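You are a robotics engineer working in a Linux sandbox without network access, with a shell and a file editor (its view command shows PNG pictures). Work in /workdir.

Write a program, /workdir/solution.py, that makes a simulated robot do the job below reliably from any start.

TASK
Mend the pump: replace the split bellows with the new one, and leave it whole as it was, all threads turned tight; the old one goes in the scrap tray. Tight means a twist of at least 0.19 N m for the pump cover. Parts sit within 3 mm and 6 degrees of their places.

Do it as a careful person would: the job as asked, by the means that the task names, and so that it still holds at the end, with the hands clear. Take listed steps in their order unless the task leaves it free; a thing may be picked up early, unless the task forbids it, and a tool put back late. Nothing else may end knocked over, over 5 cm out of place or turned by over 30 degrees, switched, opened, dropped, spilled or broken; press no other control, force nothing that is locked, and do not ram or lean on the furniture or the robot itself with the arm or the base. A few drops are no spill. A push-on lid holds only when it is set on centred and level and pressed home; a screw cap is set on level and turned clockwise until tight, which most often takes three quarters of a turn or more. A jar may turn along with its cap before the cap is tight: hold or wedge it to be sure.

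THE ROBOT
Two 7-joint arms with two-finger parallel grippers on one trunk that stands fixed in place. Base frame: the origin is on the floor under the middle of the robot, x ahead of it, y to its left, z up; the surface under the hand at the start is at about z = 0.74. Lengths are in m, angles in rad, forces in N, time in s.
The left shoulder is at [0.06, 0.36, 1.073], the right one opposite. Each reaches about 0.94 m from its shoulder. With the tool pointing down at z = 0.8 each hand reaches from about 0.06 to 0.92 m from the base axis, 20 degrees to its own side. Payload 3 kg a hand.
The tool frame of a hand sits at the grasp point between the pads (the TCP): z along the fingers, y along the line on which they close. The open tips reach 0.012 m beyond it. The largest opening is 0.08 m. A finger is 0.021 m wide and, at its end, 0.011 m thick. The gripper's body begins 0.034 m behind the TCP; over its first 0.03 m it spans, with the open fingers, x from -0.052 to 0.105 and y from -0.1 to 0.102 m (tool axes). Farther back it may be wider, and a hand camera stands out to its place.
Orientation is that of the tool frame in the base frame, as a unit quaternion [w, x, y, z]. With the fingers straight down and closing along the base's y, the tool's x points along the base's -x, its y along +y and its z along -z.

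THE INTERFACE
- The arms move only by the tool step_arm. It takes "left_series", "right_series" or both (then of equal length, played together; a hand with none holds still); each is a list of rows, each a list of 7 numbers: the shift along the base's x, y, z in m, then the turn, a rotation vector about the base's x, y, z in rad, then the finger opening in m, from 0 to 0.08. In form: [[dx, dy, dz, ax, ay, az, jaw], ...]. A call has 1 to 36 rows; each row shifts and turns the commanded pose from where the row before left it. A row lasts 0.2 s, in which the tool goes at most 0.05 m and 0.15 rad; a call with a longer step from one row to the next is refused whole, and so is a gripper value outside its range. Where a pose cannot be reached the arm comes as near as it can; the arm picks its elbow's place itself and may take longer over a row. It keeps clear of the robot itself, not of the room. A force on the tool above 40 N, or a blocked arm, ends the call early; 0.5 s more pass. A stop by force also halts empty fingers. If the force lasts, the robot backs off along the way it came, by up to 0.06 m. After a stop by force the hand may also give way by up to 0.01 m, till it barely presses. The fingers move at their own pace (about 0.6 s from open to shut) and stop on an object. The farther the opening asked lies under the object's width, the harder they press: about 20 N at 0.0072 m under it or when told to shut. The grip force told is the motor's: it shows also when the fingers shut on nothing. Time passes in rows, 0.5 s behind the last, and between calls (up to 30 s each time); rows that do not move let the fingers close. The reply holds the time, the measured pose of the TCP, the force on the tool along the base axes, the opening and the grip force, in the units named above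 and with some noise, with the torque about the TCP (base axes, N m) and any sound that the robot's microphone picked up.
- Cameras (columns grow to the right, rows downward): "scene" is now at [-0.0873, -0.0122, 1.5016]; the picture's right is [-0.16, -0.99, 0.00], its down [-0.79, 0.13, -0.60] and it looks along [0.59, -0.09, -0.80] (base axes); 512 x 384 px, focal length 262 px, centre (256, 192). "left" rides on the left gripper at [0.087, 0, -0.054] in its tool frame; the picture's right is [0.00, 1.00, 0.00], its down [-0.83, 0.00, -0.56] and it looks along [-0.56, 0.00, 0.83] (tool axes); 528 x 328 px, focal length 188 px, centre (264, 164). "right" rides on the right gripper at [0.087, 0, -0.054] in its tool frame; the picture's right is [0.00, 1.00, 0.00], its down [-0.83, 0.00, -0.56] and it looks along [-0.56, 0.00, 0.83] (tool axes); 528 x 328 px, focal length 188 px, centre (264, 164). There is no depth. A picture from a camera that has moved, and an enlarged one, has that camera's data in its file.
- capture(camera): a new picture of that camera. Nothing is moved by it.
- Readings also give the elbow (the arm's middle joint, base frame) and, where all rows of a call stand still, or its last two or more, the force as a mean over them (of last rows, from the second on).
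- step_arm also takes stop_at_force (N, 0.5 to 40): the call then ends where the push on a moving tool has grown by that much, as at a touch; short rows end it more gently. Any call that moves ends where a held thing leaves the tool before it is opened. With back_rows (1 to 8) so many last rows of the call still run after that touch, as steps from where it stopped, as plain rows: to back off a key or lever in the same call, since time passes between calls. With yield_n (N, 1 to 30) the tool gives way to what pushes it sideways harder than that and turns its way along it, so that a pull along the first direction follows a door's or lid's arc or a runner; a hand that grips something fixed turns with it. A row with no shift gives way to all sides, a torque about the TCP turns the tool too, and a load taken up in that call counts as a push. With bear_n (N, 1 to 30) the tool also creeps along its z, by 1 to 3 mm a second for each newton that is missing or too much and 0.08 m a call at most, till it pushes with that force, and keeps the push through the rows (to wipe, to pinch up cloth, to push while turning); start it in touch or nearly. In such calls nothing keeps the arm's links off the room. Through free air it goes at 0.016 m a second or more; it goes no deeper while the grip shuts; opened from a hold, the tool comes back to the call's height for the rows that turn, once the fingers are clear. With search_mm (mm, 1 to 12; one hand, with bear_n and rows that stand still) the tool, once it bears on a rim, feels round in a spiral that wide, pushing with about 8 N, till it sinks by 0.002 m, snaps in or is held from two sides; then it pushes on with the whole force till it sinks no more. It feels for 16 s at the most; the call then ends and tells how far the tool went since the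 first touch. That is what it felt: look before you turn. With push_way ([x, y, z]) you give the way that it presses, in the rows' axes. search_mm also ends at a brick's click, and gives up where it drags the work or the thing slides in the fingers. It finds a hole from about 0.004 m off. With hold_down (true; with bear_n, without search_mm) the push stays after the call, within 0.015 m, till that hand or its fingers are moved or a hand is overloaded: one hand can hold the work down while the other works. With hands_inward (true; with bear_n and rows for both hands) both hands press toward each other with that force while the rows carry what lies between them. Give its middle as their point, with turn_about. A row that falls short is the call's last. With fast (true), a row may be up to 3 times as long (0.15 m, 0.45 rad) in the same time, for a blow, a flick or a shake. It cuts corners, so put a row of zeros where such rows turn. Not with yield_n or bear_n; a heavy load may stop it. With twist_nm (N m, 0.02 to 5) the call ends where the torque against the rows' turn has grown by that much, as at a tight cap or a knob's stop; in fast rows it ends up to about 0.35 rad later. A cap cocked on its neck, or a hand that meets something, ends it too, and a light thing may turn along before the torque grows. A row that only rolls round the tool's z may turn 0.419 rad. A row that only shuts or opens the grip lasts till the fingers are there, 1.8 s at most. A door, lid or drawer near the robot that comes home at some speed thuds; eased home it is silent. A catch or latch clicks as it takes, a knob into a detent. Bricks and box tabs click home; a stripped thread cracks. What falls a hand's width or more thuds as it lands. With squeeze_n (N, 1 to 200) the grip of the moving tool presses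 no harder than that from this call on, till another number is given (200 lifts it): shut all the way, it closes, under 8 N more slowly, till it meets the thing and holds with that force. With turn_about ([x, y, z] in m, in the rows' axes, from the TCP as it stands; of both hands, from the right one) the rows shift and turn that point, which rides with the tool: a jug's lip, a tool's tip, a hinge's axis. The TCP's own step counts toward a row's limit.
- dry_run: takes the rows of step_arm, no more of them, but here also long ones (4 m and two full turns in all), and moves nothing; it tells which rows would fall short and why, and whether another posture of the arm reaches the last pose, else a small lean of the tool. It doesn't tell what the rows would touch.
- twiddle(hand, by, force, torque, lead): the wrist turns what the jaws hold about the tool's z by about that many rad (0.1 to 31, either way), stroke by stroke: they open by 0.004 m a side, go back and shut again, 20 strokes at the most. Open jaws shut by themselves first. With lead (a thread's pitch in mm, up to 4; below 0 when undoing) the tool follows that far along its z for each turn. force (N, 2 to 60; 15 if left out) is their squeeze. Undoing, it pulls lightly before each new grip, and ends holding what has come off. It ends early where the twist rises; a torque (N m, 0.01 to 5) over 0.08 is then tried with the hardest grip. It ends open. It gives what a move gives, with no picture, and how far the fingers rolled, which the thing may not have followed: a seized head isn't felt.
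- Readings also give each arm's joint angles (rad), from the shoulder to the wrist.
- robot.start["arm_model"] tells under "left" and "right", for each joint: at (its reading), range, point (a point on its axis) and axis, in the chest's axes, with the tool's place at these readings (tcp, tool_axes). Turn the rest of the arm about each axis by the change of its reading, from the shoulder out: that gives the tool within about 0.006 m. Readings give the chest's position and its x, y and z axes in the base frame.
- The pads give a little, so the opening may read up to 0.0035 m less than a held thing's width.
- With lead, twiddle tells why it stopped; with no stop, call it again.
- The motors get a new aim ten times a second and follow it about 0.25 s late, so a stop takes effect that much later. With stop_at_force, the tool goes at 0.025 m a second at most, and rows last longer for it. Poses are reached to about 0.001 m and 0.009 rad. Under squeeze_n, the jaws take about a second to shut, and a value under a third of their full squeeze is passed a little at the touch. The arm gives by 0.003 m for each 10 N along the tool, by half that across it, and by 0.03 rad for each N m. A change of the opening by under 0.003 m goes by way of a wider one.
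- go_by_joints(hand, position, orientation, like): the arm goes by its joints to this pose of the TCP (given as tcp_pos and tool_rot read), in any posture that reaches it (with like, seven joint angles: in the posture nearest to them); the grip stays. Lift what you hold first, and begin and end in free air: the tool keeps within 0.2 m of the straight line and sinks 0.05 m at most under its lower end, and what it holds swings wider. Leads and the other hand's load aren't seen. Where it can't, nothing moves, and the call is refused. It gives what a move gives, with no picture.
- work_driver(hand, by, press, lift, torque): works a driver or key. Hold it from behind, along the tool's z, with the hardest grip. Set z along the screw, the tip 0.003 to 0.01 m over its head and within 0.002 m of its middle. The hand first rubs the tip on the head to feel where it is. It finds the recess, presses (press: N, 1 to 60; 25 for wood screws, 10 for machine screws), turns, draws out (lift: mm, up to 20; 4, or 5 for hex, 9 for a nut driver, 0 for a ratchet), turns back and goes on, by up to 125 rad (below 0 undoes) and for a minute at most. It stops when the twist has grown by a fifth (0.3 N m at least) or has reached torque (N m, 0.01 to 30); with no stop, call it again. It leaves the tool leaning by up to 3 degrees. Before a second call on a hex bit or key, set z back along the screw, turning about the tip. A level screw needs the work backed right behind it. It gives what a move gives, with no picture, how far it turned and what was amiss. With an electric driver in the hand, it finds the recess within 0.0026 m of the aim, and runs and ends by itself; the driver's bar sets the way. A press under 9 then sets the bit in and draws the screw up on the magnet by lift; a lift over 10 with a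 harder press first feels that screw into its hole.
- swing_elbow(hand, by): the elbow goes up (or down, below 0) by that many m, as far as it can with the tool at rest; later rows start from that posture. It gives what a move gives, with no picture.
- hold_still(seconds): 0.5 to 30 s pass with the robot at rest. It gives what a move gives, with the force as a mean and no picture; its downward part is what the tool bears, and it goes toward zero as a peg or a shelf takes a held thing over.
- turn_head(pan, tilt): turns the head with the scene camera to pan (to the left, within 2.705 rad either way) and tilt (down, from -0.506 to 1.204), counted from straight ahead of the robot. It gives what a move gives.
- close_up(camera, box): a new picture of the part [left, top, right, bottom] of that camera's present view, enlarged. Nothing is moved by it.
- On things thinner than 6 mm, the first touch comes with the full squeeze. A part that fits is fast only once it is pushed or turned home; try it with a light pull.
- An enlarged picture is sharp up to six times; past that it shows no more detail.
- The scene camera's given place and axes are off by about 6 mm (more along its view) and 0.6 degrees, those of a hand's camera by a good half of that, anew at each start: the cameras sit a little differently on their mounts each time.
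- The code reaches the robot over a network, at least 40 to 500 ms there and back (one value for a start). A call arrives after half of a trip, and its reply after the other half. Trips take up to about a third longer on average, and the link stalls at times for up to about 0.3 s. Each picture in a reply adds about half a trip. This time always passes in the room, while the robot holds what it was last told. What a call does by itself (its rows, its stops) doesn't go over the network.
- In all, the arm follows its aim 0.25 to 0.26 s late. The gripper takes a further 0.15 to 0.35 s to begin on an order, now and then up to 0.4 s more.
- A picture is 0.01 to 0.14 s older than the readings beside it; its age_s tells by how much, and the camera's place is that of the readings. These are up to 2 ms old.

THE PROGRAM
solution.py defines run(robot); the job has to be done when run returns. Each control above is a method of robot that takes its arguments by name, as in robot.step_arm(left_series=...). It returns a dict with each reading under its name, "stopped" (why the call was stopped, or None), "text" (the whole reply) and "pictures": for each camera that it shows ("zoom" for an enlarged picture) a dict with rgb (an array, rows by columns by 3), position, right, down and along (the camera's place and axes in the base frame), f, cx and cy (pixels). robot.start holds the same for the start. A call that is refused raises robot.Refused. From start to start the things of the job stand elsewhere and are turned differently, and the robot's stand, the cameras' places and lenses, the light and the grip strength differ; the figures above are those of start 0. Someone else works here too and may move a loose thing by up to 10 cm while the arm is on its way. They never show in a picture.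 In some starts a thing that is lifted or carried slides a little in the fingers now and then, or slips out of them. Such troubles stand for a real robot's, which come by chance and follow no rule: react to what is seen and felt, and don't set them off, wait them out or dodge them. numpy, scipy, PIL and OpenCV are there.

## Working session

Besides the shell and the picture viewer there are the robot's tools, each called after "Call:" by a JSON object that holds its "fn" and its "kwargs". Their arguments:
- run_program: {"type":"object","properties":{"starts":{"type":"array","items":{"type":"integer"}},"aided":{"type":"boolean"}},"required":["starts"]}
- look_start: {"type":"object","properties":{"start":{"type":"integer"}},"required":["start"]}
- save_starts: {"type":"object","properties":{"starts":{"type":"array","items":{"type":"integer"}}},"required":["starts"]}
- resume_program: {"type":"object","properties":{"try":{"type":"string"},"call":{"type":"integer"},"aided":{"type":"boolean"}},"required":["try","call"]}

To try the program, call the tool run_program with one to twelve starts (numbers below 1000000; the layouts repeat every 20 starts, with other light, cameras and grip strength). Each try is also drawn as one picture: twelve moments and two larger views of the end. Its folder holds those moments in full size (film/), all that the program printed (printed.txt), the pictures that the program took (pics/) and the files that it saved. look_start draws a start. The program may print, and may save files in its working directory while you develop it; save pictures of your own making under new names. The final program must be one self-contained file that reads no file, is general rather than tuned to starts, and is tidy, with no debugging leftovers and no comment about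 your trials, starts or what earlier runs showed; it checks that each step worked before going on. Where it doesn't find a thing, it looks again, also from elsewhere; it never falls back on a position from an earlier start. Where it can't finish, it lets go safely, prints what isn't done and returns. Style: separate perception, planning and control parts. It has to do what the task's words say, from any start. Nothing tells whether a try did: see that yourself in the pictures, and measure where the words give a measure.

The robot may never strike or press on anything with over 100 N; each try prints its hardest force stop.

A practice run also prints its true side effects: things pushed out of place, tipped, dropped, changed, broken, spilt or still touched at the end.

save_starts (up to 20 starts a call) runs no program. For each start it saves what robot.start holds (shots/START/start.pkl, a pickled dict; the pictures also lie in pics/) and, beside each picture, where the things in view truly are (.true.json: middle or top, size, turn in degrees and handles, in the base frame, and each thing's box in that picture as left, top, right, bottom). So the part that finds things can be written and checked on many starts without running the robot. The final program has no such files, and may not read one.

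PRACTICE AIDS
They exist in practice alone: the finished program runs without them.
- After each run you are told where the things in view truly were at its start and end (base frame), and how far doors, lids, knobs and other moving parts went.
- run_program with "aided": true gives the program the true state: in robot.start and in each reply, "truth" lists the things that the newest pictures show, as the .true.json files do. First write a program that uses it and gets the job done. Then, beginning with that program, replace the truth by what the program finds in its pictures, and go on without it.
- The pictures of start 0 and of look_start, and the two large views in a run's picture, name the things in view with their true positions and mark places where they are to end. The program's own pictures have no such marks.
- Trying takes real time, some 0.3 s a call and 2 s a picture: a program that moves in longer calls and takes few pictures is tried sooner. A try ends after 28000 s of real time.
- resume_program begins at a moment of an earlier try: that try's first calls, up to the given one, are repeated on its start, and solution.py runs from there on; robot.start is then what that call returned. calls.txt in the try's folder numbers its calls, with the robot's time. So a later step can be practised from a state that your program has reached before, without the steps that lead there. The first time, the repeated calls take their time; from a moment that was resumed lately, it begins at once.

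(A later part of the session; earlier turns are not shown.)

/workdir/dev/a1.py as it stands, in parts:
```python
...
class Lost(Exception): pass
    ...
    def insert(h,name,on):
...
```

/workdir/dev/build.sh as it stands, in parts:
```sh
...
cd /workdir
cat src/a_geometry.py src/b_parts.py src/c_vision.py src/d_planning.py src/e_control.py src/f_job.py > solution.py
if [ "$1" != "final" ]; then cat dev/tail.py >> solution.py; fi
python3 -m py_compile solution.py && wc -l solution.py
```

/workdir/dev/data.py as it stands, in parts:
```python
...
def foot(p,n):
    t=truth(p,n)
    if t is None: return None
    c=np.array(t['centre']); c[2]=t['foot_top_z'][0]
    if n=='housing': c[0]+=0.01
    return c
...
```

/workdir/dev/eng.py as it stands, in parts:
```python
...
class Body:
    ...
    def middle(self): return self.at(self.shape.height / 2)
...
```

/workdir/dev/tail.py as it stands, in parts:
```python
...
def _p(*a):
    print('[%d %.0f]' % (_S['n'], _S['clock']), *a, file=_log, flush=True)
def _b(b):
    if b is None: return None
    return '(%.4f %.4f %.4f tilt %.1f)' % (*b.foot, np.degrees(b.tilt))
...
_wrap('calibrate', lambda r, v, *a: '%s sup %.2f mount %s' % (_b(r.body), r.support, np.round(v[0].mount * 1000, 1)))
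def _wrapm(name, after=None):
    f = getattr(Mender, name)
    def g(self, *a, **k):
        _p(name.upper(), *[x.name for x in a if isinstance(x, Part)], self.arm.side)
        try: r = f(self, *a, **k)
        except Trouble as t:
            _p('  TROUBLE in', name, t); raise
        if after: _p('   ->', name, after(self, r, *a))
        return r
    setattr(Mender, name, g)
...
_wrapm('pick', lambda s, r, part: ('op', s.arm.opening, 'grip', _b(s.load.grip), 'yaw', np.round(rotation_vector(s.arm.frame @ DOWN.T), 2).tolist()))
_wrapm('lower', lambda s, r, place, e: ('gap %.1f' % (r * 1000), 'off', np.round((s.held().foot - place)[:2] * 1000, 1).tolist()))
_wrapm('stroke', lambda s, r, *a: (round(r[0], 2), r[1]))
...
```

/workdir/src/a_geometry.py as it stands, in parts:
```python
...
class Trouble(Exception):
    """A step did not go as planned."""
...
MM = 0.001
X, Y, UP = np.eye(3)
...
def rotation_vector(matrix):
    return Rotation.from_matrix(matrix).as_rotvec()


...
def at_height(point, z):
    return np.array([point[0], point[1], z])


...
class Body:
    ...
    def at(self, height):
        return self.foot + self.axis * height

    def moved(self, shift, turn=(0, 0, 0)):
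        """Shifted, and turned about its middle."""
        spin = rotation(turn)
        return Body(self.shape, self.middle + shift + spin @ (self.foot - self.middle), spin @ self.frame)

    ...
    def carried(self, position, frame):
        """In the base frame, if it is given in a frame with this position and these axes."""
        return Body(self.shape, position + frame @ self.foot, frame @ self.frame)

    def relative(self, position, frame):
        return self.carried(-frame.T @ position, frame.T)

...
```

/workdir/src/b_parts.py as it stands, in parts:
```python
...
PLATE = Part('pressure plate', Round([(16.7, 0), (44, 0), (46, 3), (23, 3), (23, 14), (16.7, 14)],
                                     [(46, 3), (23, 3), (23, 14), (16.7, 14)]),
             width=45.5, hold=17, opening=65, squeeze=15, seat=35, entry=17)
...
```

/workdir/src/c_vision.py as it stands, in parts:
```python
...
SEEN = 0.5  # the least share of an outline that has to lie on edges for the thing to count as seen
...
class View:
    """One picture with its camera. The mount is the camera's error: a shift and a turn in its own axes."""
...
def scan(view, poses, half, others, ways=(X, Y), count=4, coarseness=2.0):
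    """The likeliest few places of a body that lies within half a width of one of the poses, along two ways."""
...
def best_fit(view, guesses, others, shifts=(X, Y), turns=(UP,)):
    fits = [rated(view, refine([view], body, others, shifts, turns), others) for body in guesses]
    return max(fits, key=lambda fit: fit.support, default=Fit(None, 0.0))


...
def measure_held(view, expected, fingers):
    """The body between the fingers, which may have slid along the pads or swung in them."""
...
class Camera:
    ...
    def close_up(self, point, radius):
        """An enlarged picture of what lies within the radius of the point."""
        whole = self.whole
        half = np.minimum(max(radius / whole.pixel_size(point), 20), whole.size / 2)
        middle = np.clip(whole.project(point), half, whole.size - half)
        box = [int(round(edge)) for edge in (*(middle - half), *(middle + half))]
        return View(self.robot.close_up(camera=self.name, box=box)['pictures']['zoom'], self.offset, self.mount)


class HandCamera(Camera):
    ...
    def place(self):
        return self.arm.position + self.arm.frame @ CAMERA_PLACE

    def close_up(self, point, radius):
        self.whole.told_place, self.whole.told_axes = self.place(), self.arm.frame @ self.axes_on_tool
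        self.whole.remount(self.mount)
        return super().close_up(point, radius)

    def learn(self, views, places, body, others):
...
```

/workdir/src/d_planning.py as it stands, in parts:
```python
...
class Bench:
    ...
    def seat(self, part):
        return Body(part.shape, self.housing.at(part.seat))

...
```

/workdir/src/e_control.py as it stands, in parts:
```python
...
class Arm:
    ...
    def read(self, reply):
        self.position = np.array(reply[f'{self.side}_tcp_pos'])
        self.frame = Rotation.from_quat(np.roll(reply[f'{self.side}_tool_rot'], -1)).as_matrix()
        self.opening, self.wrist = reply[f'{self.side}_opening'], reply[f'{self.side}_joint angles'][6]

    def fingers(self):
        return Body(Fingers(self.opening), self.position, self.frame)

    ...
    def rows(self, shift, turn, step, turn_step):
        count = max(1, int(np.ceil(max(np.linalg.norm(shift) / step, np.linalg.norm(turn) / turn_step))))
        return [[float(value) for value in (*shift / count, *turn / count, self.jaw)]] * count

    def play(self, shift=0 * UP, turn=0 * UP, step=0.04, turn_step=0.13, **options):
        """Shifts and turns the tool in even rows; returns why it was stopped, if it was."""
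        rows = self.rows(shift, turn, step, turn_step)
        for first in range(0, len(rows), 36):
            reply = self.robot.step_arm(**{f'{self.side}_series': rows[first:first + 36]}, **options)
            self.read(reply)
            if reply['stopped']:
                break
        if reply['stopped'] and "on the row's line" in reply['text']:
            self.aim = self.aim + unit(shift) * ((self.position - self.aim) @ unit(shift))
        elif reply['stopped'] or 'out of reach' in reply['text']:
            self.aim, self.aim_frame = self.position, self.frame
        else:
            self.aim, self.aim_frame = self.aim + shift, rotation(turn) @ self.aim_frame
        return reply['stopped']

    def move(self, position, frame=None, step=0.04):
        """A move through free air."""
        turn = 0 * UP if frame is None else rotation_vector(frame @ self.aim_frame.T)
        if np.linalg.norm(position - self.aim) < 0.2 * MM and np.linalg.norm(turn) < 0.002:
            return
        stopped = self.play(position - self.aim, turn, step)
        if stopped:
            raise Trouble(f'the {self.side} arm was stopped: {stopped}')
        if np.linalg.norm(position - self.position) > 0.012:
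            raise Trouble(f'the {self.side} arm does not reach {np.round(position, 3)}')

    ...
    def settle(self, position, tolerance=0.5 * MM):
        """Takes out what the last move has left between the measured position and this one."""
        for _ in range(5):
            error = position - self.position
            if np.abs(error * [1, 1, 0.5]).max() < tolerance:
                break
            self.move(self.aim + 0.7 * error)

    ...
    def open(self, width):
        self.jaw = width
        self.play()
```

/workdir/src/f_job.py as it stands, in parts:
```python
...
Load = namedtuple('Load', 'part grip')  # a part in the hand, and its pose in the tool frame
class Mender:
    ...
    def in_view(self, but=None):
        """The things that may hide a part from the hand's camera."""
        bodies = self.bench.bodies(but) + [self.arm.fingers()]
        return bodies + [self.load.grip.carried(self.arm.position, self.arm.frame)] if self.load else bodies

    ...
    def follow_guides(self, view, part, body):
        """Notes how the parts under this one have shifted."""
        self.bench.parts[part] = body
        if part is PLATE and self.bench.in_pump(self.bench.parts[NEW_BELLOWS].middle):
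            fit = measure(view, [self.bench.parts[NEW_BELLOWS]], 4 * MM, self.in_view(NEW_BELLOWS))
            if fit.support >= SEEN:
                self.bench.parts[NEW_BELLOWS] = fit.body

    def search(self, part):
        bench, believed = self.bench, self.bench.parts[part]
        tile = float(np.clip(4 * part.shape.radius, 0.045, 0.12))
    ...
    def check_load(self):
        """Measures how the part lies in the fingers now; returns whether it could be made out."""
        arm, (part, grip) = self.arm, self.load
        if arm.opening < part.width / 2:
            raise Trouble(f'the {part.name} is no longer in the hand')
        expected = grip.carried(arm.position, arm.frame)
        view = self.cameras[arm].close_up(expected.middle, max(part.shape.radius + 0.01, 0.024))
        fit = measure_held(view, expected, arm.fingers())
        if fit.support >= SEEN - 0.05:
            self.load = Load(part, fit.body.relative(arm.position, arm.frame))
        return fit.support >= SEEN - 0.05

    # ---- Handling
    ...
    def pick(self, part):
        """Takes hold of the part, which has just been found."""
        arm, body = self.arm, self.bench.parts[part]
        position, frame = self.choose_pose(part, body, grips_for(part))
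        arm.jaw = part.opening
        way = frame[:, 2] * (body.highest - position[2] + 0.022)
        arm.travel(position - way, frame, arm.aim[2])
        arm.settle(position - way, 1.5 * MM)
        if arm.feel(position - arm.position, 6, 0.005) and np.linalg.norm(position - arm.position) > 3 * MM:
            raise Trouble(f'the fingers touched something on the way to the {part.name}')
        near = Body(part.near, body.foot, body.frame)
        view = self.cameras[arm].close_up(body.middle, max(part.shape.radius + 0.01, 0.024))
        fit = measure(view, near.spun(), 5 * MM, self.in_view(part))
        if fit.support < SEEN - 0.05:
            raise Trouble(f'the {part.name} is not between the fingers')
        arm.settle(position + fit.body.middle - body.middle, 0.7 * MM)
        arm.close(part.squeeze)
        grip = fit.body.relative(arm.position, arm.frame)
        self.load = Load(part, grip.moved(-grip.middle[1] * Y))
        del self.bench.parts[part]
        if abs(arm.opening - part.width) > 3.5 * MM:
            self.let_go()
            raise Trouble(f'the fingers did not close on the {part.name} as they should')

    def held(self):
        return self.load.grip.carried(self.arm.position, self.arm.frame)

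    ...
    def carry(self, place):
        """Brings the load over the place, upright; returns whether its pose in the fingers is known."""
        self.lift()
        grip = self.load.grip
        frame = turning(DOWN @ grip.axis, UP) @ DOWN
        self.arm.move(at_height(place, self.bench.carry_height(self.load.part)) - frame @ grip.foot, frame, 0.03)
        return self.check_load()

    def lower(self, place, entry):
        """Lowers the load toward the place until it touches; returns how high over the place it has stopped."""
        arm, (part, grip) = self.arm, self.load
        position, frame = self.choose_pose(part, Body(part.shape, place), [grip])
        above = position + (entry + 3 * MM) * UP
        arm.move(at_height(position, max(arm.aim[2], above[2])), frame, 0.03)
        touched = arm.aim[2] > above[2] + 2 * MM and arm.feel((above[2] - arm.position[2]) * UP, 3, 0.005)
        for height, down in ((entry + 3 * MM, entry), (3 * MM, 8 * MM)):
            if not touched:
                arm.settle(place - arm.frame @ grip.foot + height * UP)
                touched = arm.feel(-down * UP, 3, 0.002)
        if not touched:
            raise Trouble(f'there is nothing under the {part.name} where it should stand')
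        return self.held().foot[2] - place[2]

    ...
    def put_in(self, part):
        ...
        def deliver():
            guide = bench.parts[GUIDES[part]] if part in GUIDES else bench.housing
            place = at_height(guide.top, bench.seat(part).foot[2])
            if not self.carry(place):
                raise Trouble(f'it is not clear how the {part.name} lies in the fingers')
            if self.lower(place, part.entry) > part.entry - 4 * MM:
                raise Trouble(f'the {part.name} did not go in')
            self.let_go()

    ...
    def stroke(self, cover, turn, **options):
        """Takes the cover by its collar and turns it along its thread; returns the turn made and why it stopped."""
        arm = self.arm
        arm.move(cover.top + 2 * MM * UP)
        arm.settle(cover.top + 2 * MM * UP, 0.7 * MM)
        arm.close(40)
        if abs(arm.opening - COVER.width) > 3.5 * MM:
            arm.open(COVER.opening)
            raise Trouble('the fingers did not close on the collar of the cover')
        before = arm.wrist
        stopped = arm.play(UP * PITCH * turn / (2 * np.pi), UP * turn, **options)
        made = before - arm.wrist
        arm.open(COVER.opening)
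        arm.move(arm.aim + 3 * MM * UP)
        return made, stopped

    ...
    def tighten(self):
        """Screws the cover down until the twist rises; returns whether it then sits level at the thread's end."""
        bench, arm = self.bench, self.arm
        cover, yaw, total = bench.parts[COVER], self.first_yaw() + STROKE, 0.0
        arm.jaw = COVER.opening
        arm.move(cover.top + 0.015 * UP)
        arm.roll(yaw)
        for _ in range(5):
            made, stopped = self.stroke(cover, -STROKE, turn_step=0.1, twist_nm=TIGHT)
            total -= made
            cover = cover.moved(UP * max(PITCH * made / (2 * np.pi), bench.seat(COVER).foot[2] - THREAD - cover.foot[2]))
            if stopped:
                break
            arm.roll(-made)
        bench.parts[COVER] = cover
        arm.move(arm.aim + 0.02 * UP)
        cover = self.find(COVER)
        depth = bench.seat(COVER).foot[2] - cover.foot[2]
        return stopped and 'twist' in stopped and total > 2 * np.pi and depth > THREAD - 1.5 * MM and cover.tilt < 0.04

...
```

View /workdir/m1.png

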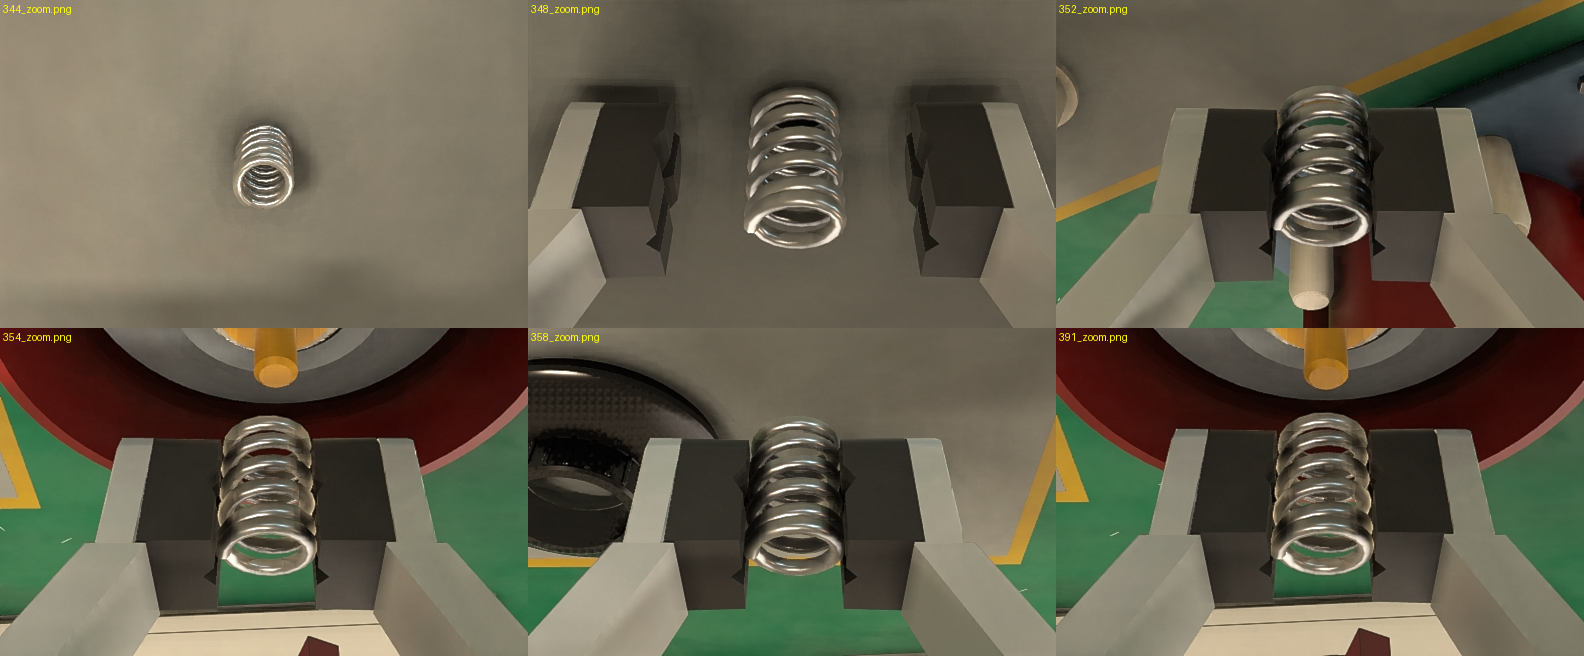

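```bash
cd /workdir && cat > dev/sub.py <<'EOF'
def sub(p, old, new):
    s=open(p).read(); assert s.count(old)==1, (p, s.count(old), old); open(p,'w').write(s.replace(old,new))
def between(p, a, b, new):
    s=open(p).read(); i=s.index(a); j=s.index(b,i+1) if b else len(s); open(p,'w').write(s[:i]+new+s[j:])
G='src/a_geometry.py'; B='src/b_parts.py'; V='src/c_vision.py'; P='src/d_planning.py'; C='src/e_control.py'; J='src/f_job.py'; T='dev/tail.py'
EOF
python3 - <<'EOF'
import sys; sys.path.insert(0,'dev')
from sub import *
sub(V,'''        return View(self.robot.close_up(camera=self.name, box=box)['pictures']['zoom'], self.offset, self.mount)
''','''        self.reply = self.robot.close_up(camera=self.name, box=box)
        return View(self.reply['pictures']['zoom'], self.offset, self.mount)
''')
sub(V,'''        return super().close_up(point, radius)
''','''        view = super().close_up(point, radius)
        self.arm.read(self.reply)
        return view
''')
sub(J,'''        expected = grip.carried(arm.position, arm.frame)
        view = self.cameras[arm].close_up(expected.middle, max(part.shape.radius + 0.01, 0.024))
        fit = measure_held(view, expected, arm.fingers())
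        if fit.support >= SEEN - 0.05:
            self.load = Load(part, fit.body.relative(arm.position, arm.frame))
        return fit.support >= SEEN - 0.05
''','''        view = self.cameras[arm].close_up(self.held().middle, max(part.shape.radius + 0.01, 0.024))
        fit = measure_held(view, self.held(), arm.fingers())
        if fit.support >= SEEN - 0.05:
            self.note_load(part, fit.body)
        return fit.support >= SEEN - 0.05

    def note_load(self, part, body):
        """Notes where the part lies in the fingers, which centre it between them."""
        grip = body.relative(self.arm.position, self.arm.frame)
        self.load = Load(part, grip.moved(-grip.at(min(part.hold, part.shape.height))[1] * Y))
''')
sub(J,'''        grip = fit.body.relative(arm.position, arm.frame)
        self.load = Load(part, grip.moved(-grip.middle[1] * Y))
''','''        self.note_load(part, fit.body)
''')
sub(J,'''        before = arm.wrist
''','''        before = arm.frame
''')
sub(J,'''        made = before - arm.wrist
''','''        made = rotation_vector(arm.frame @ before.T)[2]
''')
sub(J,"'twist' in stopped","'torque grew' in stopped")
sub(J,'''    def lower(self, place, entry):
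        """Lowers the load toward the place until it touches; returns how high over the place it has stopped."""
''','''    def lower(self, place, entry, mouth=None):
        """Lowers the load until it touches, by way of the mouth of its guide; returns its height over the place."""
''')
sub(J,'''        for height, down in ((entry + 3 * MM, entry), (3 * MM, 8 * MM)):
            if not touched:
                arm.settle(place - arm.frame @ grip.foot + height * UP)
''','''        for over, height, down in ((place if mouth is None else mouth, entry + 3 * MM, entry), (place, 3 * MM, 8 * MM)):
            if not touched:
                arm.settle(at_height(over, place[2] + height) - arm.frame @ grip.foot)
''')
sub(J,'''            place = at_height(guide.top, bench.seat(part).foot[2])
            if not self.carry(place):
                raise Trouble(f'it is not clear how the {part.name} lies in the fingers')
            if self.lower(place, part.entry) > part.entry - 4 * MM:
''','''            mouth = at_height(guide.top, bench.seat(part).foot[2])
            if not self.carry(mouth):
                raise Trouble(f'it is not clear how the {part.name} lies in the fingers')
            if self.lower(bench.seat(part).foot if part is PLATE else mouth, part.entry, mouth) > part.entry - 4 * MM:
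''')
sub(J,'''        self.bench.parts[part] = body
        if part is PLATE''','''        self.bench.parts[part] = body
        view = self.close_up(self.bench.housing.moved(0.025 * UP))
        others = [other for other in self.in_view() if other is not self.bench.housing]
        fit = best_fit(view, scan(view, [self.bench.housing], 4 * MM, others), others, turns=())
        _p('   housing', _b(fit.body), round(fit.support, 2), fit.body and np.round((fit.body.foot - self.bench.housing.foot) * 1000, 1))
        if fit.support >= SEEN:
            self.bench.housing = fit.body
        if part is PLATE''')
sub(C,'''        rows = self.rows(shift, turn, step, turn_step)
        for first''','''        rows = self.rows(shift, turn, step, turn_step) + [[0.0] * 6 + [self.jaw]] * pause
        for first''')
sub(C,"turn_step=0.13, **options):","turn_step=0.13, pause=0, **options):")
sub(C,"stopped = self.play(position - self.aim, turn, step)","stopped = self.play(position - self.aim, turn, step, pause=1)")
sub(T,"lambda s, r, place, e: (","lambda s, r, place, *e: (")
sub(T,"def _wrapm(name","""_pr = print
def print(*a, **k):
    _pr(*a, **k)
    if not k: _p('PRINT', *a)
def _wrapm(name""")
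sub(T,"    print('[%d","    __import__('builtins').print('[%d")
EOF
dev/build.sh
```

```text
1278 solution.py
```

Call:
{"fn": "run_program", "kwargs": {"starts": [1,5,6,7,8,9,10,11,12,13,14,15], "aided": true}}

```text
start 1: the program crashed; ended at 40 s after 10 calls; force stops 0; side effects: none; picture: runs/017_start1/film.png
truly, at the start (base frame, m): new bellows middle [0.704, 0.146, 0.763], turned -143.0 degrees; pump button middle [0.58, -0.02, 0.818], turned -90.0 degrees; pump cover middle [0.58, -0.02, 0.814], turned -90.0 degrees; scrap tray top [0.484, 0.154, 0.744], turned -84.0 degrees; pump lid housing middle [0.57, -0.02, 0.779], turned -90.0 degrees; scrap tray middle [0.484, 0.154, 0.755], turned -84.0 degrees; leaflet middle [0.926, -0.002, 0.873], turned -84.0 degrees
truly, at the end (base frame, m): new bellows middle [0.704, 0.146, 0.763], turned -143.0 degrees; pump button middle [0.58, -0.02, 0.818], turned -90.0 degrees; pump cover middle [0.58, -0.02, 0.814], turned -90.0 degrees; scrap tray top [0.484, 0.154, 0.744], turned -84.0 degrees; pump lid housing middle [0.57, -0.02, 0.779], turned -90.0 degrees; scrap tray middle [0.484, 0.154, 0.755], turned -84.0 degrees; leaflet middle [0.926, -0.002, 0.873], turned -84.0 degrees
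truly, parts that move: cream spares box left inner wall turns from 90 (shut) to 0 (open) degrees: 0 at the start, 0 to 0 on the way, 0 at the end; cream spares box left wall top turns from 90 (shut) to 0 (open) degrees: 0 at the start, 0 to 0 on the way, 0 at the end; cream spares box left front ear turns from 90 (shut) to 0 (open) degrees: -0 at the start, -0 to -0 on the way, -0 at the end; cream spares box left outer wall turns from 90 (shut) to 0 (open) degrees: -0 at the start, -0 to -0 on the way, -0 at the end
Traceback (most recent call last):
  File "solution.py", line 1278, in run
    _run(_Rec(robot)); _p('END')
    ~~~~^^^^^^^^^^^^^
  File "solution.py", line 1211, in run
    steps[0][1]()
    ~~~~~~~~~~~^^
  File "solution.py", line 1259, in g
    try: r = f(self, *a, **k)
             ~^^^^^^^^^^^^^^^
  File "solution.py", line 800, in survey
    near = measure(self.cameras[self.arm].close_up(pump.top, 0.11), [pump], 0.04, [])
                   ~~~~~~~~~~~~~~~~~~~~~~~~~~~~~~~^^^^^^^^^^^^^^^^
  File "solution.py", line 522, in close_up
    self.arm.read(self.reply)
    ~~~~~~~~~~~~~^^^^^^^^^^^^
  File "solution.py", line 673, in read
    self.position = np.array(reply[f'{self.side}_tcp_pos'])
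                             ~~~~~^^^^^^^^^^^^^^^^^^^^^^^^
KeyError: 'right_tcp_pos'

start 5: the program crashed; ended at 33 s after 10 calls; force stops 0; side effects: none; picture: runs/017_start5/film.png
truly, at the start (base frame, m): new bellows middle [0.781, 0.104, 0.763], turned 33.0 degrees; pump button middle [0.53, -0.12, 0.818], turned -90.0 degrees; pump cover middle [0.53, -0.12, 0.814], turned -90.0 degrees; scrap tray top [0.537, 0.073, 0.744], turned -83.0 degrees; pump lid housing middle [0.52, -0.12, 0.779], turned -90.0 degrees; scrap tray middle [0.537, 0.073, 0.755], turned -83.0 degrees; leaflet middle [0.884, -0.209, 0.873], turned -85.0 degrees; spare stopper middle [0.5, -0.65, 0.755], turned 90.0 degrees
truly, at the end (base frame, m): new bellows middle [0.781, 0.104, 0.763], turned 33.0 degrees; pump button middle [0.53, -0.12, 0.818], turned -90.0 degrees; pump cover middle [0.53, -0.12, 0.814], turned -90.0 degrees; scrap tray top [0.537, 0.073, 0.744], turned -83.0 degrees; pump lid housing middle [0.52, -0.12, 0.779], turned -90.0 degrees; scrap tray middle [0.537, 0.073, 0.755], turned -83.0 degrees; leaflet middle [0.884, -0.209, 0.873], turned -85.0 degrees
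truly, parts that move: cream spares box left inner wall turns from 90 (shut) to 0 (open) degrees: 0 at the start, 0 to 0 on the way, 0 at the end
Traceback (most recent call last):
  File "solution.py", line 1278, in run
    _run(_Rec(robot)); _p('END')
    ~~~~^^^^^^^^^^^^^
  File "solution.py", line 1211, in run
    steps[0][1]()
    ~~~~~~~~~~~^^
  File "solution.py", line 1259, in g
    try: r = f(self, *a, **k)
             ~^^^^^^^^^^^^^^^
  File "solution.py", line 800, in survey
    near = measure(self.cameras[self.arm].close_up(pump.top, 0.11), [pump], 0.04, [])
                   ~~~~~~~~~~~~~~~~~~~~~~~~~~~~~~~^^^^^^^^^^^^^^^^
  File "solution.py", line 522, in close_up
    self.arm.read(self.reply)
    ~~~~~~~~~~~~~^^^^^^^^^^^^
  File "solution.py", line 673, in read
    self.position = np.array(reply[f'{self.side}_tcp_pos'])
                             ~~~~~^^^^^^^^^^^^^^^^^^^^^^^^
KeyError: 'right_tcp_pos'

start 6: the program crashed; ended at 34 s after 10 calls; force stops 0; side effects: none; picture: runs/017_start6/film.png
truly, at the start (base frame, m): new bellows middle [0.68, 0.187, 0.763], turned 58.0 degrees; pump button middle [0.53, -0.07, 0.818], turned -90.0 degrees; pump cover middle [0.53, -0.07, 0.814], turned -90.0 degrees; scrap tray top [0.462, 0.201, 0.744], turned -102.0 degrees; scrap tray middle [0.462, 0.201, 0.755], turned -102.0 degrees; pump lid housing middle [0.52, -0.07, 0.779], turned -90.0 degrees; leaflet middle [0.894, 0.025, 0.873], turned -86.0 degrees
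truly, at the end (base frame, m): new bellows middle [0.68, 0.187, 0.763], turned 58.0 degrees; pump button middle [0.53, -0.07, 0.818], turned -90.0 degrees; pump cover middle [0.53, -0.07, 0.814], turned -90.0 degrees; scrap tray top [0.462, 0.201, 0.744], turned -102.0 degrees; pump lid housing middle [0.52, -0.07, 0.779], turned -90.0 degrees; scrap tray middle [0.462, 0.201, 0.755], turned -102.0 degrees; leaflet middle [0.894, 0.025, 0.873], turned -86.0 degrees
truly, parts that move: cream spares box left inner wall turns from 90 (shut) to 0 (open) degrees: 0 at the start, 0 to 0 on the way, 0 at the end; cream spares box left wall top turns from 90 (shut) to 0 (open) degrees: 0 at the start, 0 to 0 on the way, 0 at the end; cream spares box left front ear turns from 90 (shut) to 0 (open) degrees: -0 at the start, -0 to -0 on the way, -0 at the end; cream spares box left outer wall turns from 90 (shut) to 0 (open) degrees: -0 at the start, -0 to -0 on the way, -0 at the end
Traceback (most recent call last):
  File "solution.py", line 1278, in run
    _run(_Rec(robot)); _p('END')
    ~~~~^^^^^^^^^^^^^
  File "solution.py", line 1211, in run
    steps[0][1]()
    ~~~~~~~~~~~^^
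  File "solution.py", line 1259, in g
    try: r = f(self, *a, **k)
             ~^^^^^^^^^^^^^^^
  File "solution.py", line 800, in survey
    near = measure(self.cameras[self.arm].close_up(pump.top, 0.11), [pump], 0.04, [])
                   ~~~~~~~~~~~~~~~~~~~~~~~~~~~~~~~^^^^^^^^^^^^^^^^
  File "solution.py", line 522, in close_up
    self.arm.read(self.reply)
    ~~~~~~~~~~~~~^^^^^^^^^^^^
  File "solution.py", line 673, in read
    self.position = np.array(reply[f'{self.side}_tcp_pos'])
                             ~~~~~^^^^^^^^^^^^^^^^^^^^^^^^
KeyError: 'right_tcp_pos'

start 7: the program crashed; ended at 29 s after 10 calls; force stops 0; side effects: none; picture: runs/017_start7/film.png
truly, at the start (base frame, m): new bellows middle [0.603, 0.102, 0.763], turned -53.0 degrees; pump button middle [0.48, -0.17, 0.818], turned -90.0 degrees; pump cover middle [0.48, -0.17, 0.814], turned -90.0 degrees; scrap tray top [0.394, 0.06, 0.744], turned -92.0 degrees; leaflet middle [0.806, -0.072, 0.873], turned -91.0 degrees; scrap tray middle [0.394, 0.06, 0.755], turned -92.0 degrees; pump lid housing middle [0.47, -0.17, 0.779], turned -90.0 degrees
truly, at the end (base frame, m): new bellows middle [0.603, 0.102, 0.763], turned -53.0 degrees; pump button middle [0.48, -0.17, 0.818], turned -90.0 degrees; pump cover middle [0.48, -0.17, 0.814], turned -90.0 degrees; scrap tray top [0.394, 0.06, 0.744], turned -92.0 degrees; pump lid housing middle [0.47, -0.17, 0.779], turned -90.0 degrees; scrap tray middle [0.394, 0.06, 0.755], turned -92.0 degrees; leaflet middle [0.806, -0.072, 0.873], turned -91.0 degrees
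Traceback (most recent call last):
  File "solution.py", line 1278, in run
    _run(_Rec(robot)); _p('END')
    ~~~~^^^^^^^^^^^^^
  File "solution.py", line 1211, in run
    steps[0][1]()
    ~~~~~~~~~~~^^
  File "solution.py", line 1259, in g
    try: r = f(self, *a, **k)
             ~^^^^^^^^^^^^^^^
  File "solution.py", line 800, in survey
    near = measure(self.cameras[self.arm].close_up(pump.top, 0.11), [pump], 0.04, [])
                   ~~~~~~~~~~~~~~~~~~~~~~~~~~~~~~~^^^^^^^^^^^^^^^^
  File "solution.py", line 522, in close_up
    self.arm.read(self.reply)
    ~~~~~~~~~~~~~^^^^^^^^^^^^
  File "solution.py", line 673, in read
    self.position = np.array(reply[f'{self.side}_tcp_pos'])
                             ~~~~~^^^^^^^^^^^^^^^^^^^^^^^^
KeyError: 'right_tcp_pos'

start 8: the program crashed; ended at 29 s after 10 calls; force stops 0; side effects: none; picture: runs/017_start8/film.png
truly, at the start (base frame, m): new bellows middle [0.622, 0.04, 0.763], turned 38.0 degrees; pump button middle [0.48, -0.12, 0.818], turned -90.0 degrees; pump cover middle [0.48, -0.12, 0.814], turned -90.0 degrees; scrap tray top [0.437, 0.109, 0.744], turned -72.0 degrees; pump lid housing middle [0.47, -0.12, 0.779], turned -90.0 degrees; scrap tray middle [0.437, 0.109, 0.755], turned -72.0 degrees; leaflet middle [0.824, -0.194, 0.873], turned -84.0 degrees
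truly, at the end (base frame, m): new bellows middle [0.622, 0.04, 0.763], turned 38.0 degrees; pump button middle [0.48, -0.12, 0.818], turned -90.0 degrees; pump cover middle [0.48, -0.12, 0.814], turned -90.0 degrees; scrap tray top [0.437, 0.109, 0.744], turned -72.0 degrees; pump lid housing middle [0.47, -0.12, 0.779], turned -90.0 degrees; scrap tray middle [0.437, 0.109, 0.755], turned -72.0 degrees; leaflet middle [0.824, -0.194, 0.873], turned -84.0 degrees
truly, parts that move: cream spares box left inner wall turns from 90 (shut) to 0 (open) degrees: 0 at the start, 0 to 0 on the way, 0 at the end
Traceback (most recent call last):
  File "solution.py", line 1278, in run
    _run(_Rec(robot)); _p('END')
    ~~~~^^^^^^^^^^^^^
  File "solution.py", line 1211, in run
    steps[0][1]()
    ~~~~~~~~~~~^^
  File "solution.py", line 1259, in g
    try: r = f(self, *a, **k)
             ~^^^^^^^^^^^^^^^
  File "solution.py", line 800, in survey
    near = measure(self.cameras[self.arm].close_up(pump.top, 0.11), [pump], 0.04, [])
                   ~~~~~~~~~~~~~~~~~~~~~~~~~~~~~~~^^^^^^^^^^^^^^^^
  File "solution.py", line 522, in close_up
    self.arm.read(self.reply)
    ~~~~~~~~~~~~~^^^^^^^^^^^^
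  File "solution.py", line 673, in read
    self.position = np.array(reply[f'{self.side}_tcp_pos'])
                             ~~~~~^^^^^^^^^^^^^^^^^^^^^^^^
KeyError: 'right_tcp_pos'

start 9: the program crashed; ended at 35 s after 10 calls; force stops 0; side effects: none; picture: runs/017_start9/film.png
truly, at the start (base frame, m): new bellows middle [0.644, 0.166, 0.763], turned 109.0 degrees; pump button middle [0.53, -0.02, 0.818], turned -90.0 degrees; pump cover middle [0.53, -0.02, 0.814], turned -90.0 degrees; scrap tray top [0.482, 0.26, 0.744], turned -90.0 degrees; scrap tray middle [0.482, 0.26, 0.755], turned -90.0 degrees; leaflet middle [0.876, -0.017, 0.873], turned -81.0 degrees; pump lid housing middle [0.52, -0.02, 0.779], turned -90.0 degrees
truly, at the end (base frame, m): new bellows middle [0.644, 0.166, 0.763], turned 109.0 degrees; pump button middle [0.53, -0.02, 0.818], turned -90.0 degrees; pump cover middle [0.53, -0.02, 0.814], turned -90.0 degrees; scrap tray top [0.482, 0.26, 0.744], turned -90.0 degrees; pump lid housing middle [0.52, -0.02, 0.779], turned -90.0 degrees; scrap tray middle [0.482, 0.26, 0.755], turned -90.0 degrees; leaflet middle [0.876, -0.017, 0.873], turned -81.0 degrees
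truly, parts that move: cream spares box left inner wall turns from 90 (shut) to 0 (open) degrees: 0 at the start, 0 to 0 on the way, 0 at the end; cream spares box left wall top turns from 90 (shut) to 0 (open) degrees: 0 at the start, 0 to 0 on the way, 0 at the end; cream spares box left front ear turns from 90 (shut) to 0 (open) degrees: -0 at the start, -0 to -0 on the way, -0 at the end; cream spares box left outer wall turns from 90 (shut) to 0 (open) degrees: -0 at the start, -0 to -0 on the way, -0 at the end; cream spares box left back ear turns from 90 (shut) to 0 (open) degrees: 0 at the start, 0 to 0 on the way, 0 at the end
Traceback (most recent call last):
  File "solution.py", line 1278, in run
    _run(_Rec(robot)); _p('END')
    ~~~~^^^^^^^^^^^^^
  File "solution.py", line 1211, in run
    steps[0][1]()
    ~~~~~~~~~~~^^
  File "solution.py", line 1259, in g
    try: r = f(self, *a, **k)
             ~^^^^^^^^^^^^^^^
  File "solution.py", line 800, in survey
    near = measure(self.cameras[self.arm].close_up(pump.top, 0.11), [pump], 0.04, [])
                   ~~~~~~~~~~~~~~~~~~~~~~~~~~~~~~~^^^^^^^^^^^^^^^^
  File "solution.py", line 522, in close_up
    self.arm.read(self.reply)
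    ~~~~~~~~~~~~~^^^^^^^^^^^^
  File "solution.py", line 673, in read
    self.position = np.array(reply[f'{self.side}_tcp_pos'])
                             ~~~~~^^^^^^^^^^^^^^^^^^^^^^^^
KeyError: 'right_tcp_pos'

start 10: the program crashed; ended at 34 s after 10 calls; force stops 0; side effects: none; picture: runs/017_start10/film.png
truly, at the start (base frame, m): new bellows middle [0.745, 0.129, 0.763], turned 73.0 degrees; pump button middle [0.63, -0.07, 0.818], turned -90.0 degrees; pump cover middle [0.63, -0.07, 0.814], turned -90.0 degrees; scrap tray top [0.547, 0.102, 0.744], turned -168.0 degrees; scrap tray middle [0.547, 0.102, 0.755], turned -168.0 degrees; pump lid housing middle [0.62, -0.07, 0.779], turned -90.0 degrees
truly, at the end (base frame, m): new bellows middle [0.745, 0.129, 0.763], turned 73.0 degrees; pump button middle [0.63, -0.07, 0.818], turned -90.0 degrees; pump cover middle [0.63, -0.07, 0.814], turned -90.0 degrees; scrap tray top [0.547, 0.102, 0.744], turned -168.0 degrees; pump lid housing middle [0.62, -0.07, 0.779], turned -90.0 degrees; scrap tray middle [0.547, 0.102, 0.755], turned -168.0 degrees; leaflet middle [0.966, -0.072, 0.873], turned -87.0 degrees
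truly, parts that move: cream spares box left inner wall turns from 90 (shut) to 0 (open) degrees: 0 at the start, 0 to 0 on the way, 0 at the end; cream spares box left wall top turns from 90 (shut) to 0 (open) degrees: 0 at the start, 0 to 0 on the way, 0 at the end; cream spares box left front ear turns from 90 (shut) to 0 (open) degrees: -0 at the start, -0 to -0 on the way, -0 at the end
Traceback (most recent call last):
  File "solution.py", line 1278, in run
    _run(_Rec(robot)); _p('END')
    ~~~~^^^^^^^^^^^^^
  File "solution.py", line 1211, in run
    steps[0][1]()
    ~~~~~~~~~~~^^
  File "solution.py", line 1259, in g
    try: r = f(self, *a, **k)
             ~^^^^^^^^^^^^^^^
  File "solution.py", line 800, in survey
    near = measure(self.cameras[self.arm].close_up(pump.top, 0.11), [pump], 0.04, [])
                   ~~~~~~~~~~~~~~~~~~~~~~~~~~~~~~~^^^^^^^^^^^^^^^^
  File "solution.py", line 522, in close_up
    self.arm.read(self.reply)
    ~~~~~~~~~~~~~^^^^^^^^^^^^
  File "solution.py", line 673, in read
    self.position = np.array(reply[f'{self.side}_tcp_pos'])
                             ~~~~~^^^^^^^^^^^^^^^^^^^^^^^^
KeyError: 'right_tcp_pos'

start 11: the program crashed; ended at 27 s after 10 calls; force stops 0; side effects: none; picture: runs/017_start11/film.png
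truly, at the start (base frame, m): new bellows middle [0.582, 0.073, 0.763], turned 86.0 degrees; pump button middle [0.43, -0.07, 0.818], turned -90.0 degrees; pump cover middle [0.43, -0.07, 0.814], turned -90.0 degrees; scrap tray top [0.441, 0.125, 0.744], turned -84.0 degrees; scrap tray middle [0.441, 0.125, 0.755], turned -84.0 degrees; pump lid housing middle [0.42, -0.07, 0.779], turned -90.0 degrees; leaflet middle [0.794, -0.103, 0.873], turned -99.0 degrees
truly, at the end (base frame, m): new bellows middle [0.582, 0.073, 0.763], turned 86.0 degrees; pump button middle [0.43, -0.07, 0.818], turned -90.0 degrees; pump cover middle [0.43, -0.07, 0.814], turned -90.0 degrees; scrap tray top [0.441, 0.125, 0.744], turned -84.0 degrees; pump lid housing middle [0.42, -0.07, 0.779], turned -90.0 degrees; scrap tray middle [0.441, 0.125, 0.755], turned -84.0 degrees; leaflet middle [0.794, -0.103, 0.873], turned -99.0 degrees
truly, parts that move: cream spares box left inner wall turns from 90 (shut) to 0 (open) degrees: 0 at the start, 0 to 0 on the way, 0 at the end; cream spares box left outer wall turns from 90 (shut) to 0 (open) degrees: -0 at the start, -0 to -0 on the way, -0 at the end; cream spares box left back ear turns from 90 (shut) to 0 (open) degrees: 0 at the start, 0 to 0 on the way, 0 at the end; cream spares box left front ear turns from 90 (shut) to 0 (open) degrees: -0 at the start, -0 to -0 on the way, -0 at the end
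Traceback (most recent call last):
  File "solution.py", line 1278, in run
    _run(_Rec(robot)); _p('END')
    ~~~~^^^^^^^^^^^^^
  File "solution.py", line 1211, in run
    steps[0][1]()
    ~~~~~~~~~~~^^
  File "solution.py", line 1259, in g
    try: r = f(self, *a, **k)
             ~^^^^^^^^^^^^^^^
  File "solution.py", line 800, in survey
    near = measure(self.cameras[self.arm].close_up(pump.top, 0.11), [pump], 0.04, [])
                   ~~~~~~~~~~~~~~~~~~~~~~~~~~~~~~~^^^^^^^^^^^^^^^^
  File "solution.py", line 522, in close_up
    self.arm.read(self.reply)
    ~~~~~~~~~~~~~^^^^^^^^^^^^
  File "solution.py", line 673, in read
    self.position = np.array(reply[f'{self.side}_tcp_pos'])
                             ~~~~~^^^^^^^^^^^^^^^^^^^^^^^^
KeyError: 'right_tcp_pos'

start 12: the program crashed; ended at 32 s after 10 calls; force stops 0; side effects: none; picture: runs/017_start12/film.png
truly, at the start (base frame, m): new bellows middle [0.628, 0.131, 0.763], turned -11.0 degrees; pump button middle [0.53, -0.12, 0.818], turned -90.0 degrees; pump cover middle [0.53, -0.12, 0.814], turned -90.0 degrees; scrap tray top [0.46, 0.112, 0.744], turned -87.0 degrees; pump lid housing middle [0.52, -0.12, 0.779], turned -90.0 degrees; scrap tray middle [0.46, 0.112, 0.755], turned -87.0 degrees; leaflet middle [0.831, -0.102, 0.873], turned -90.0 degrees
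truly, at the end (base frame, m): new bellows middle [0.628, 0.131, 0.763], turned -11.0 degrees; pump button middle [0.53, -0.12, 0.818], turned -90.0 degrees; pump cover middle [0.53, -0.12, 0.814], turned -90.0 degrees; scrap tray top [0.46, 0.112, 0.744], turned -87.0 degrees; pump lid housing middle [0.52, -0.12, 0.779], turned -90.0 degrees; scrap tray middle [0.46, 0.112, 0.755], turned -87.0 degrees; leaflet middle [0.831, -0.102, 0.873], turned -90.0 degrees
truly, parts that move: cream spares box left inner wall turns from 90 (shut) to 0 (open) degrees: 0 at the start, 0 to 0 on the way, 0 at the end
Traceback (most recent call last):
  File "solution.py", line 1278, in run
    _run(_Rec(robot)); _p('END')
    ~~~~^^^^^^^^^^^^^
  File "solution.py", line 1211, in run
    steps[0][1]()
    ~~~~~~~~~~~^^
  File "solution.py", line 1259, in g
    try: r = f(self, *a, **k)
             ~^^^^^^^^^^^^^^^
  File "solution.py", line 800, in survey
    near = measure(self.cameras[self.arm].close_up(pump.top, 0.11), [pump], 0.04, [])
                   ~~~~~~~~~~~~~~~~~~~~~~~~~~~~~~~^^^^^^^^^^^^^^^^
  File "solution.py", line 522, in close_up
    self.arm.read(self.reply)
    ~~~~~~~~~~~~~^^^^^^^^^^^^
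  File "solution.py", line 673, in read
    self.position = np.array(reply[f'{self.side}_tcp_pos'])
                             ~~~~~^^^^^^^^^^^^^^^^^^^^^^^^
KeyError: 'right_tcp_pos'

start 13: the program crashed; ended at 35 s after 10 calls; force stops 0; side effects: none; picture: runs/017_start13/film.png
truly, at the start (base frame, m): new bellows middle [0.711, 0.213, 0.763], turned -61.0 degrees; pump button middle [0.63, -0.02, 0.818], turned -90.0 degrees; pump cover middle [0.63, -0.02, 0.814], turned -90.0 degrees; scrap tray top [0.523, 0.243, 0.744], turned -89.0 degrees; pump lid housing middle [0.62, -0.02, 0.779], turned -90.0 degrees; scrap tray middle [0.523, 0.243, 0.755], turned -89.0 degrees
truly, at the end (base frame, m): new bellows middle [0.711, 0.213, 0.763], turned -61.0 degrees; pump button middle [0.63, -0.02, 0.818], turned -90.0 degrees; pump cover middle [0.63, -0.02, 0.814], turned -90.0 degrees; scrap tray top [0.523, 0.243, 0.744], turned -89.0 degrees; pump lid housing middle [0.62, -0.02, 0.779], turned -90.0 degrees; scrap tray middle [0.523, 0.243, 0.755], turned -89.0 degrees; leaflet middle [0.981, -0.027, 0.873], turned -86.0 degrees
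truly, parts that move: cream spares box left inner wall turns from 90 (shut) to 0 (open) degrees: 0 at the start, 0 to 0 on the way, 0 at the end; cream spares box left front ear turns from 90 (shut) to 0 (open) degrees: -0 at the start, -0 to -0 on the way, -0 at the end; cream spares box left outer wall turns from 90 (shut) to 0 (open) degrees: -0 at the start, -0 to -0 on the way, -0 at the end
Traceback (most recent call last):
  File "solution.py", line 1278, in run
    _run(_Rec(robot)); _p('END')
    ~~~~^^^^^^^^^^^^^
  File "solution.py", line 1211, in run
    steps[0][1]()
    ~~~~~~~~~~~^^
  File "solution.py", line 1259, in g
    try: r = f(self, *a, **k)
             ~^^^^^^^^^^^^^^^
  File "solution.py", line 800, in survey
    near = measure(self.cameras[self.arm].close_up(pump.top, 0.11), [pump], 0.04, [])
                   ~~~~~~~~~~~~~~~~~~~~~~~~~~~~~~~^^^^^^^^^^^^^^^^
  File "solution.py", line 522, in close_up
    self.arm.read(self.reply)
    ~~~~~~~~~~~~~^^^^^^^^^^^^
  File "solution.py", line 673, in read
    self.position = np.array(reply[f'{self.side}_tcp_pos'])
                             ~~~~~^^^^^^^^^^^^^^^^^^^^^^^^
KeyError: 'right_tcp_pos'

start 14: the program crashed; ended at 32 s after 10 calls; force stops 0; side effects: none; picture: runs/017_start14/film.png
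truly, at the start (base frame, m): new bellows middle [0.658, 0.114, 0.763], turned -164.0 degrees; pump button middle [0.53, -0.12, 0.818], turned -90.0 degrees; pump cover middle [0.53, -0.12, 0.814], turned -90.0 degrees; scrap tray top [0.454, 0.079, 0.744], turned -85.0 degrees; pump lid housing middle [0.52, -0.12, 0.779], turned -90.0 degrees; scrap tray middle [0.454, 0.079, 0.755], turned -85.0 degrees; leaflet middle [0.896, -0.147, 0.873], turned -83.0 degrees
truly, at the end (base frame, m): new bellows middle [0.658, 0.114, 0.763], turned -164.0 degrees; pump button middle [0.53, -0.12, 0.818], turned -90.0 degrees; pump cover middle [0.53, -0.12, 0.814], turned -90.0 degrees; scrap tray top [0.454, 0.079, 0.744], turned -85.0 degrees; pump lid housing middle [0.52, -0.12, 0.779], turned -90.0 degrees; scrap tray middle [0.454, 0.079, 0.755], turned -85.0 degrees; leaflet middle [0.896, -0.147, 0.873], turned -83.0 degrees
truly, parts that move: cream spares box left inner wall turns from 90 (shut) to 0 (open) degrees: 0 at the start, 0 to 0 on the way, 0 at the end
Traceback (most recent call last):
  File "solution.py", line 1278, in run
    _run(_Rec(robot)); _p('END')
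    ~~~~^^^^^^^^^^^^^
  File "solution.py", line 1211, in run
    steps[0][1]()
    ~~~~~~~~~~~^^
  File "solution.py", line 1259, in g
    try: r = f(self, *a, **k)
             ~^^^^^^^^^^^^^^^
  File "solution.py", line 800, in survey
    near = measure(self.cameras[self.arm].close_up(pump.top, 0.11), [pump], 0.04, [])
                   ~~~~~~~~~~~~~~~~~~~~~~~~~~~~~~~^^^^^^^^^^^^^^^^
  File "solution.py", line 522, in close_up
    self.arm.read(self.reply)
    ~~~~~~~~~~~~~^^^^^^^^^^^^
  File "solution.py", line 673, in read
    self.position = np.array(reply[f'{self.side}_tcp_pos'])
                             ~~~~~^^^^^^^^^^^^^^^^^^^^^^^^
KeyError: 'right_tcp_pos'

start 15: the program crashed; ended at 35 s after 10 calls; force stops 0; side effects: none; picture: runs/017_start15/film.png
truly, at the start (base frame, m): new bellows middle [0.741, -0.051, 0.763], turned 12.0 degrees; pump button middle [0.63, -0.22, 0.818], turned -90.0 degrees; pump cover middle [0.63, -0.22, 0.814], turned -90.0 degrees; scrap tray top [0.555, -0.02, 0.744], turned -66.0 degrees; scrap tray middle [0.555, -0.02, 0.755], turned -66.0 degrees; pump lid housing middle [0.62, -0.22, 0.779], turned -90.0 degrees
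truly, at the end (base frame, m): new bellows middle [0.741, -0.051, 0.763], turned 12.0 degrees; pump button middle [0.63, -0.22, 0.818], turned -90.0 degrees; pump cover middle [0.63, -0.22, 0.814], turned -90.0 degrees; scrap tray top [0.555, -0.02, 0.744], turned -66.0 degrees; pump lid housing middle [0.62, -0.22, 0.779], turned -90.0 degrees; scrap tray middle [0.555, -0.02, 0.755], turned -66.0 degrees; leaflet middle [0.949, -0.32, 0.873], turned -86.0 degrees
Traceback (most recent call last):
  File "solution.py", line 1278, in run
    _run(_Rec(robot)); _p('END')
    ~~~~^^^^^^^^^^^^^
  File "solution.py", line 1211, in run
    steps[0][1]()
    ~~~~~~~~~~~^^
  File "solution.py", line 1259, in g
    try: r = f(self, *a, **k)
             ~^^^^^^^^^^^^^^^
  File "solution.py", line 800, in survey
    near = measure(self.cameras[self.arm].close_up(pump.top, 0.11), [pump], 0.04, [])
                   ~~~~~~~~~~~~~~~~~~~~~~~~~~~~~~~^^^^^^^^^^^^^^^^
  File "solution.py", line 522, in close_up
    self.arm.read(self.reply)
    ~~~~~~~~~~~~~^^^^^^^^^^^^
  File "solution.py", line 673, in read
    self.position = np.array(reply[f'{self.side}_tcp_pos'])
                             ~~~~~^^^^^^^^^^^^^^^^^^^^^^^^
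KeyError: 'right_tcp_pos'
```

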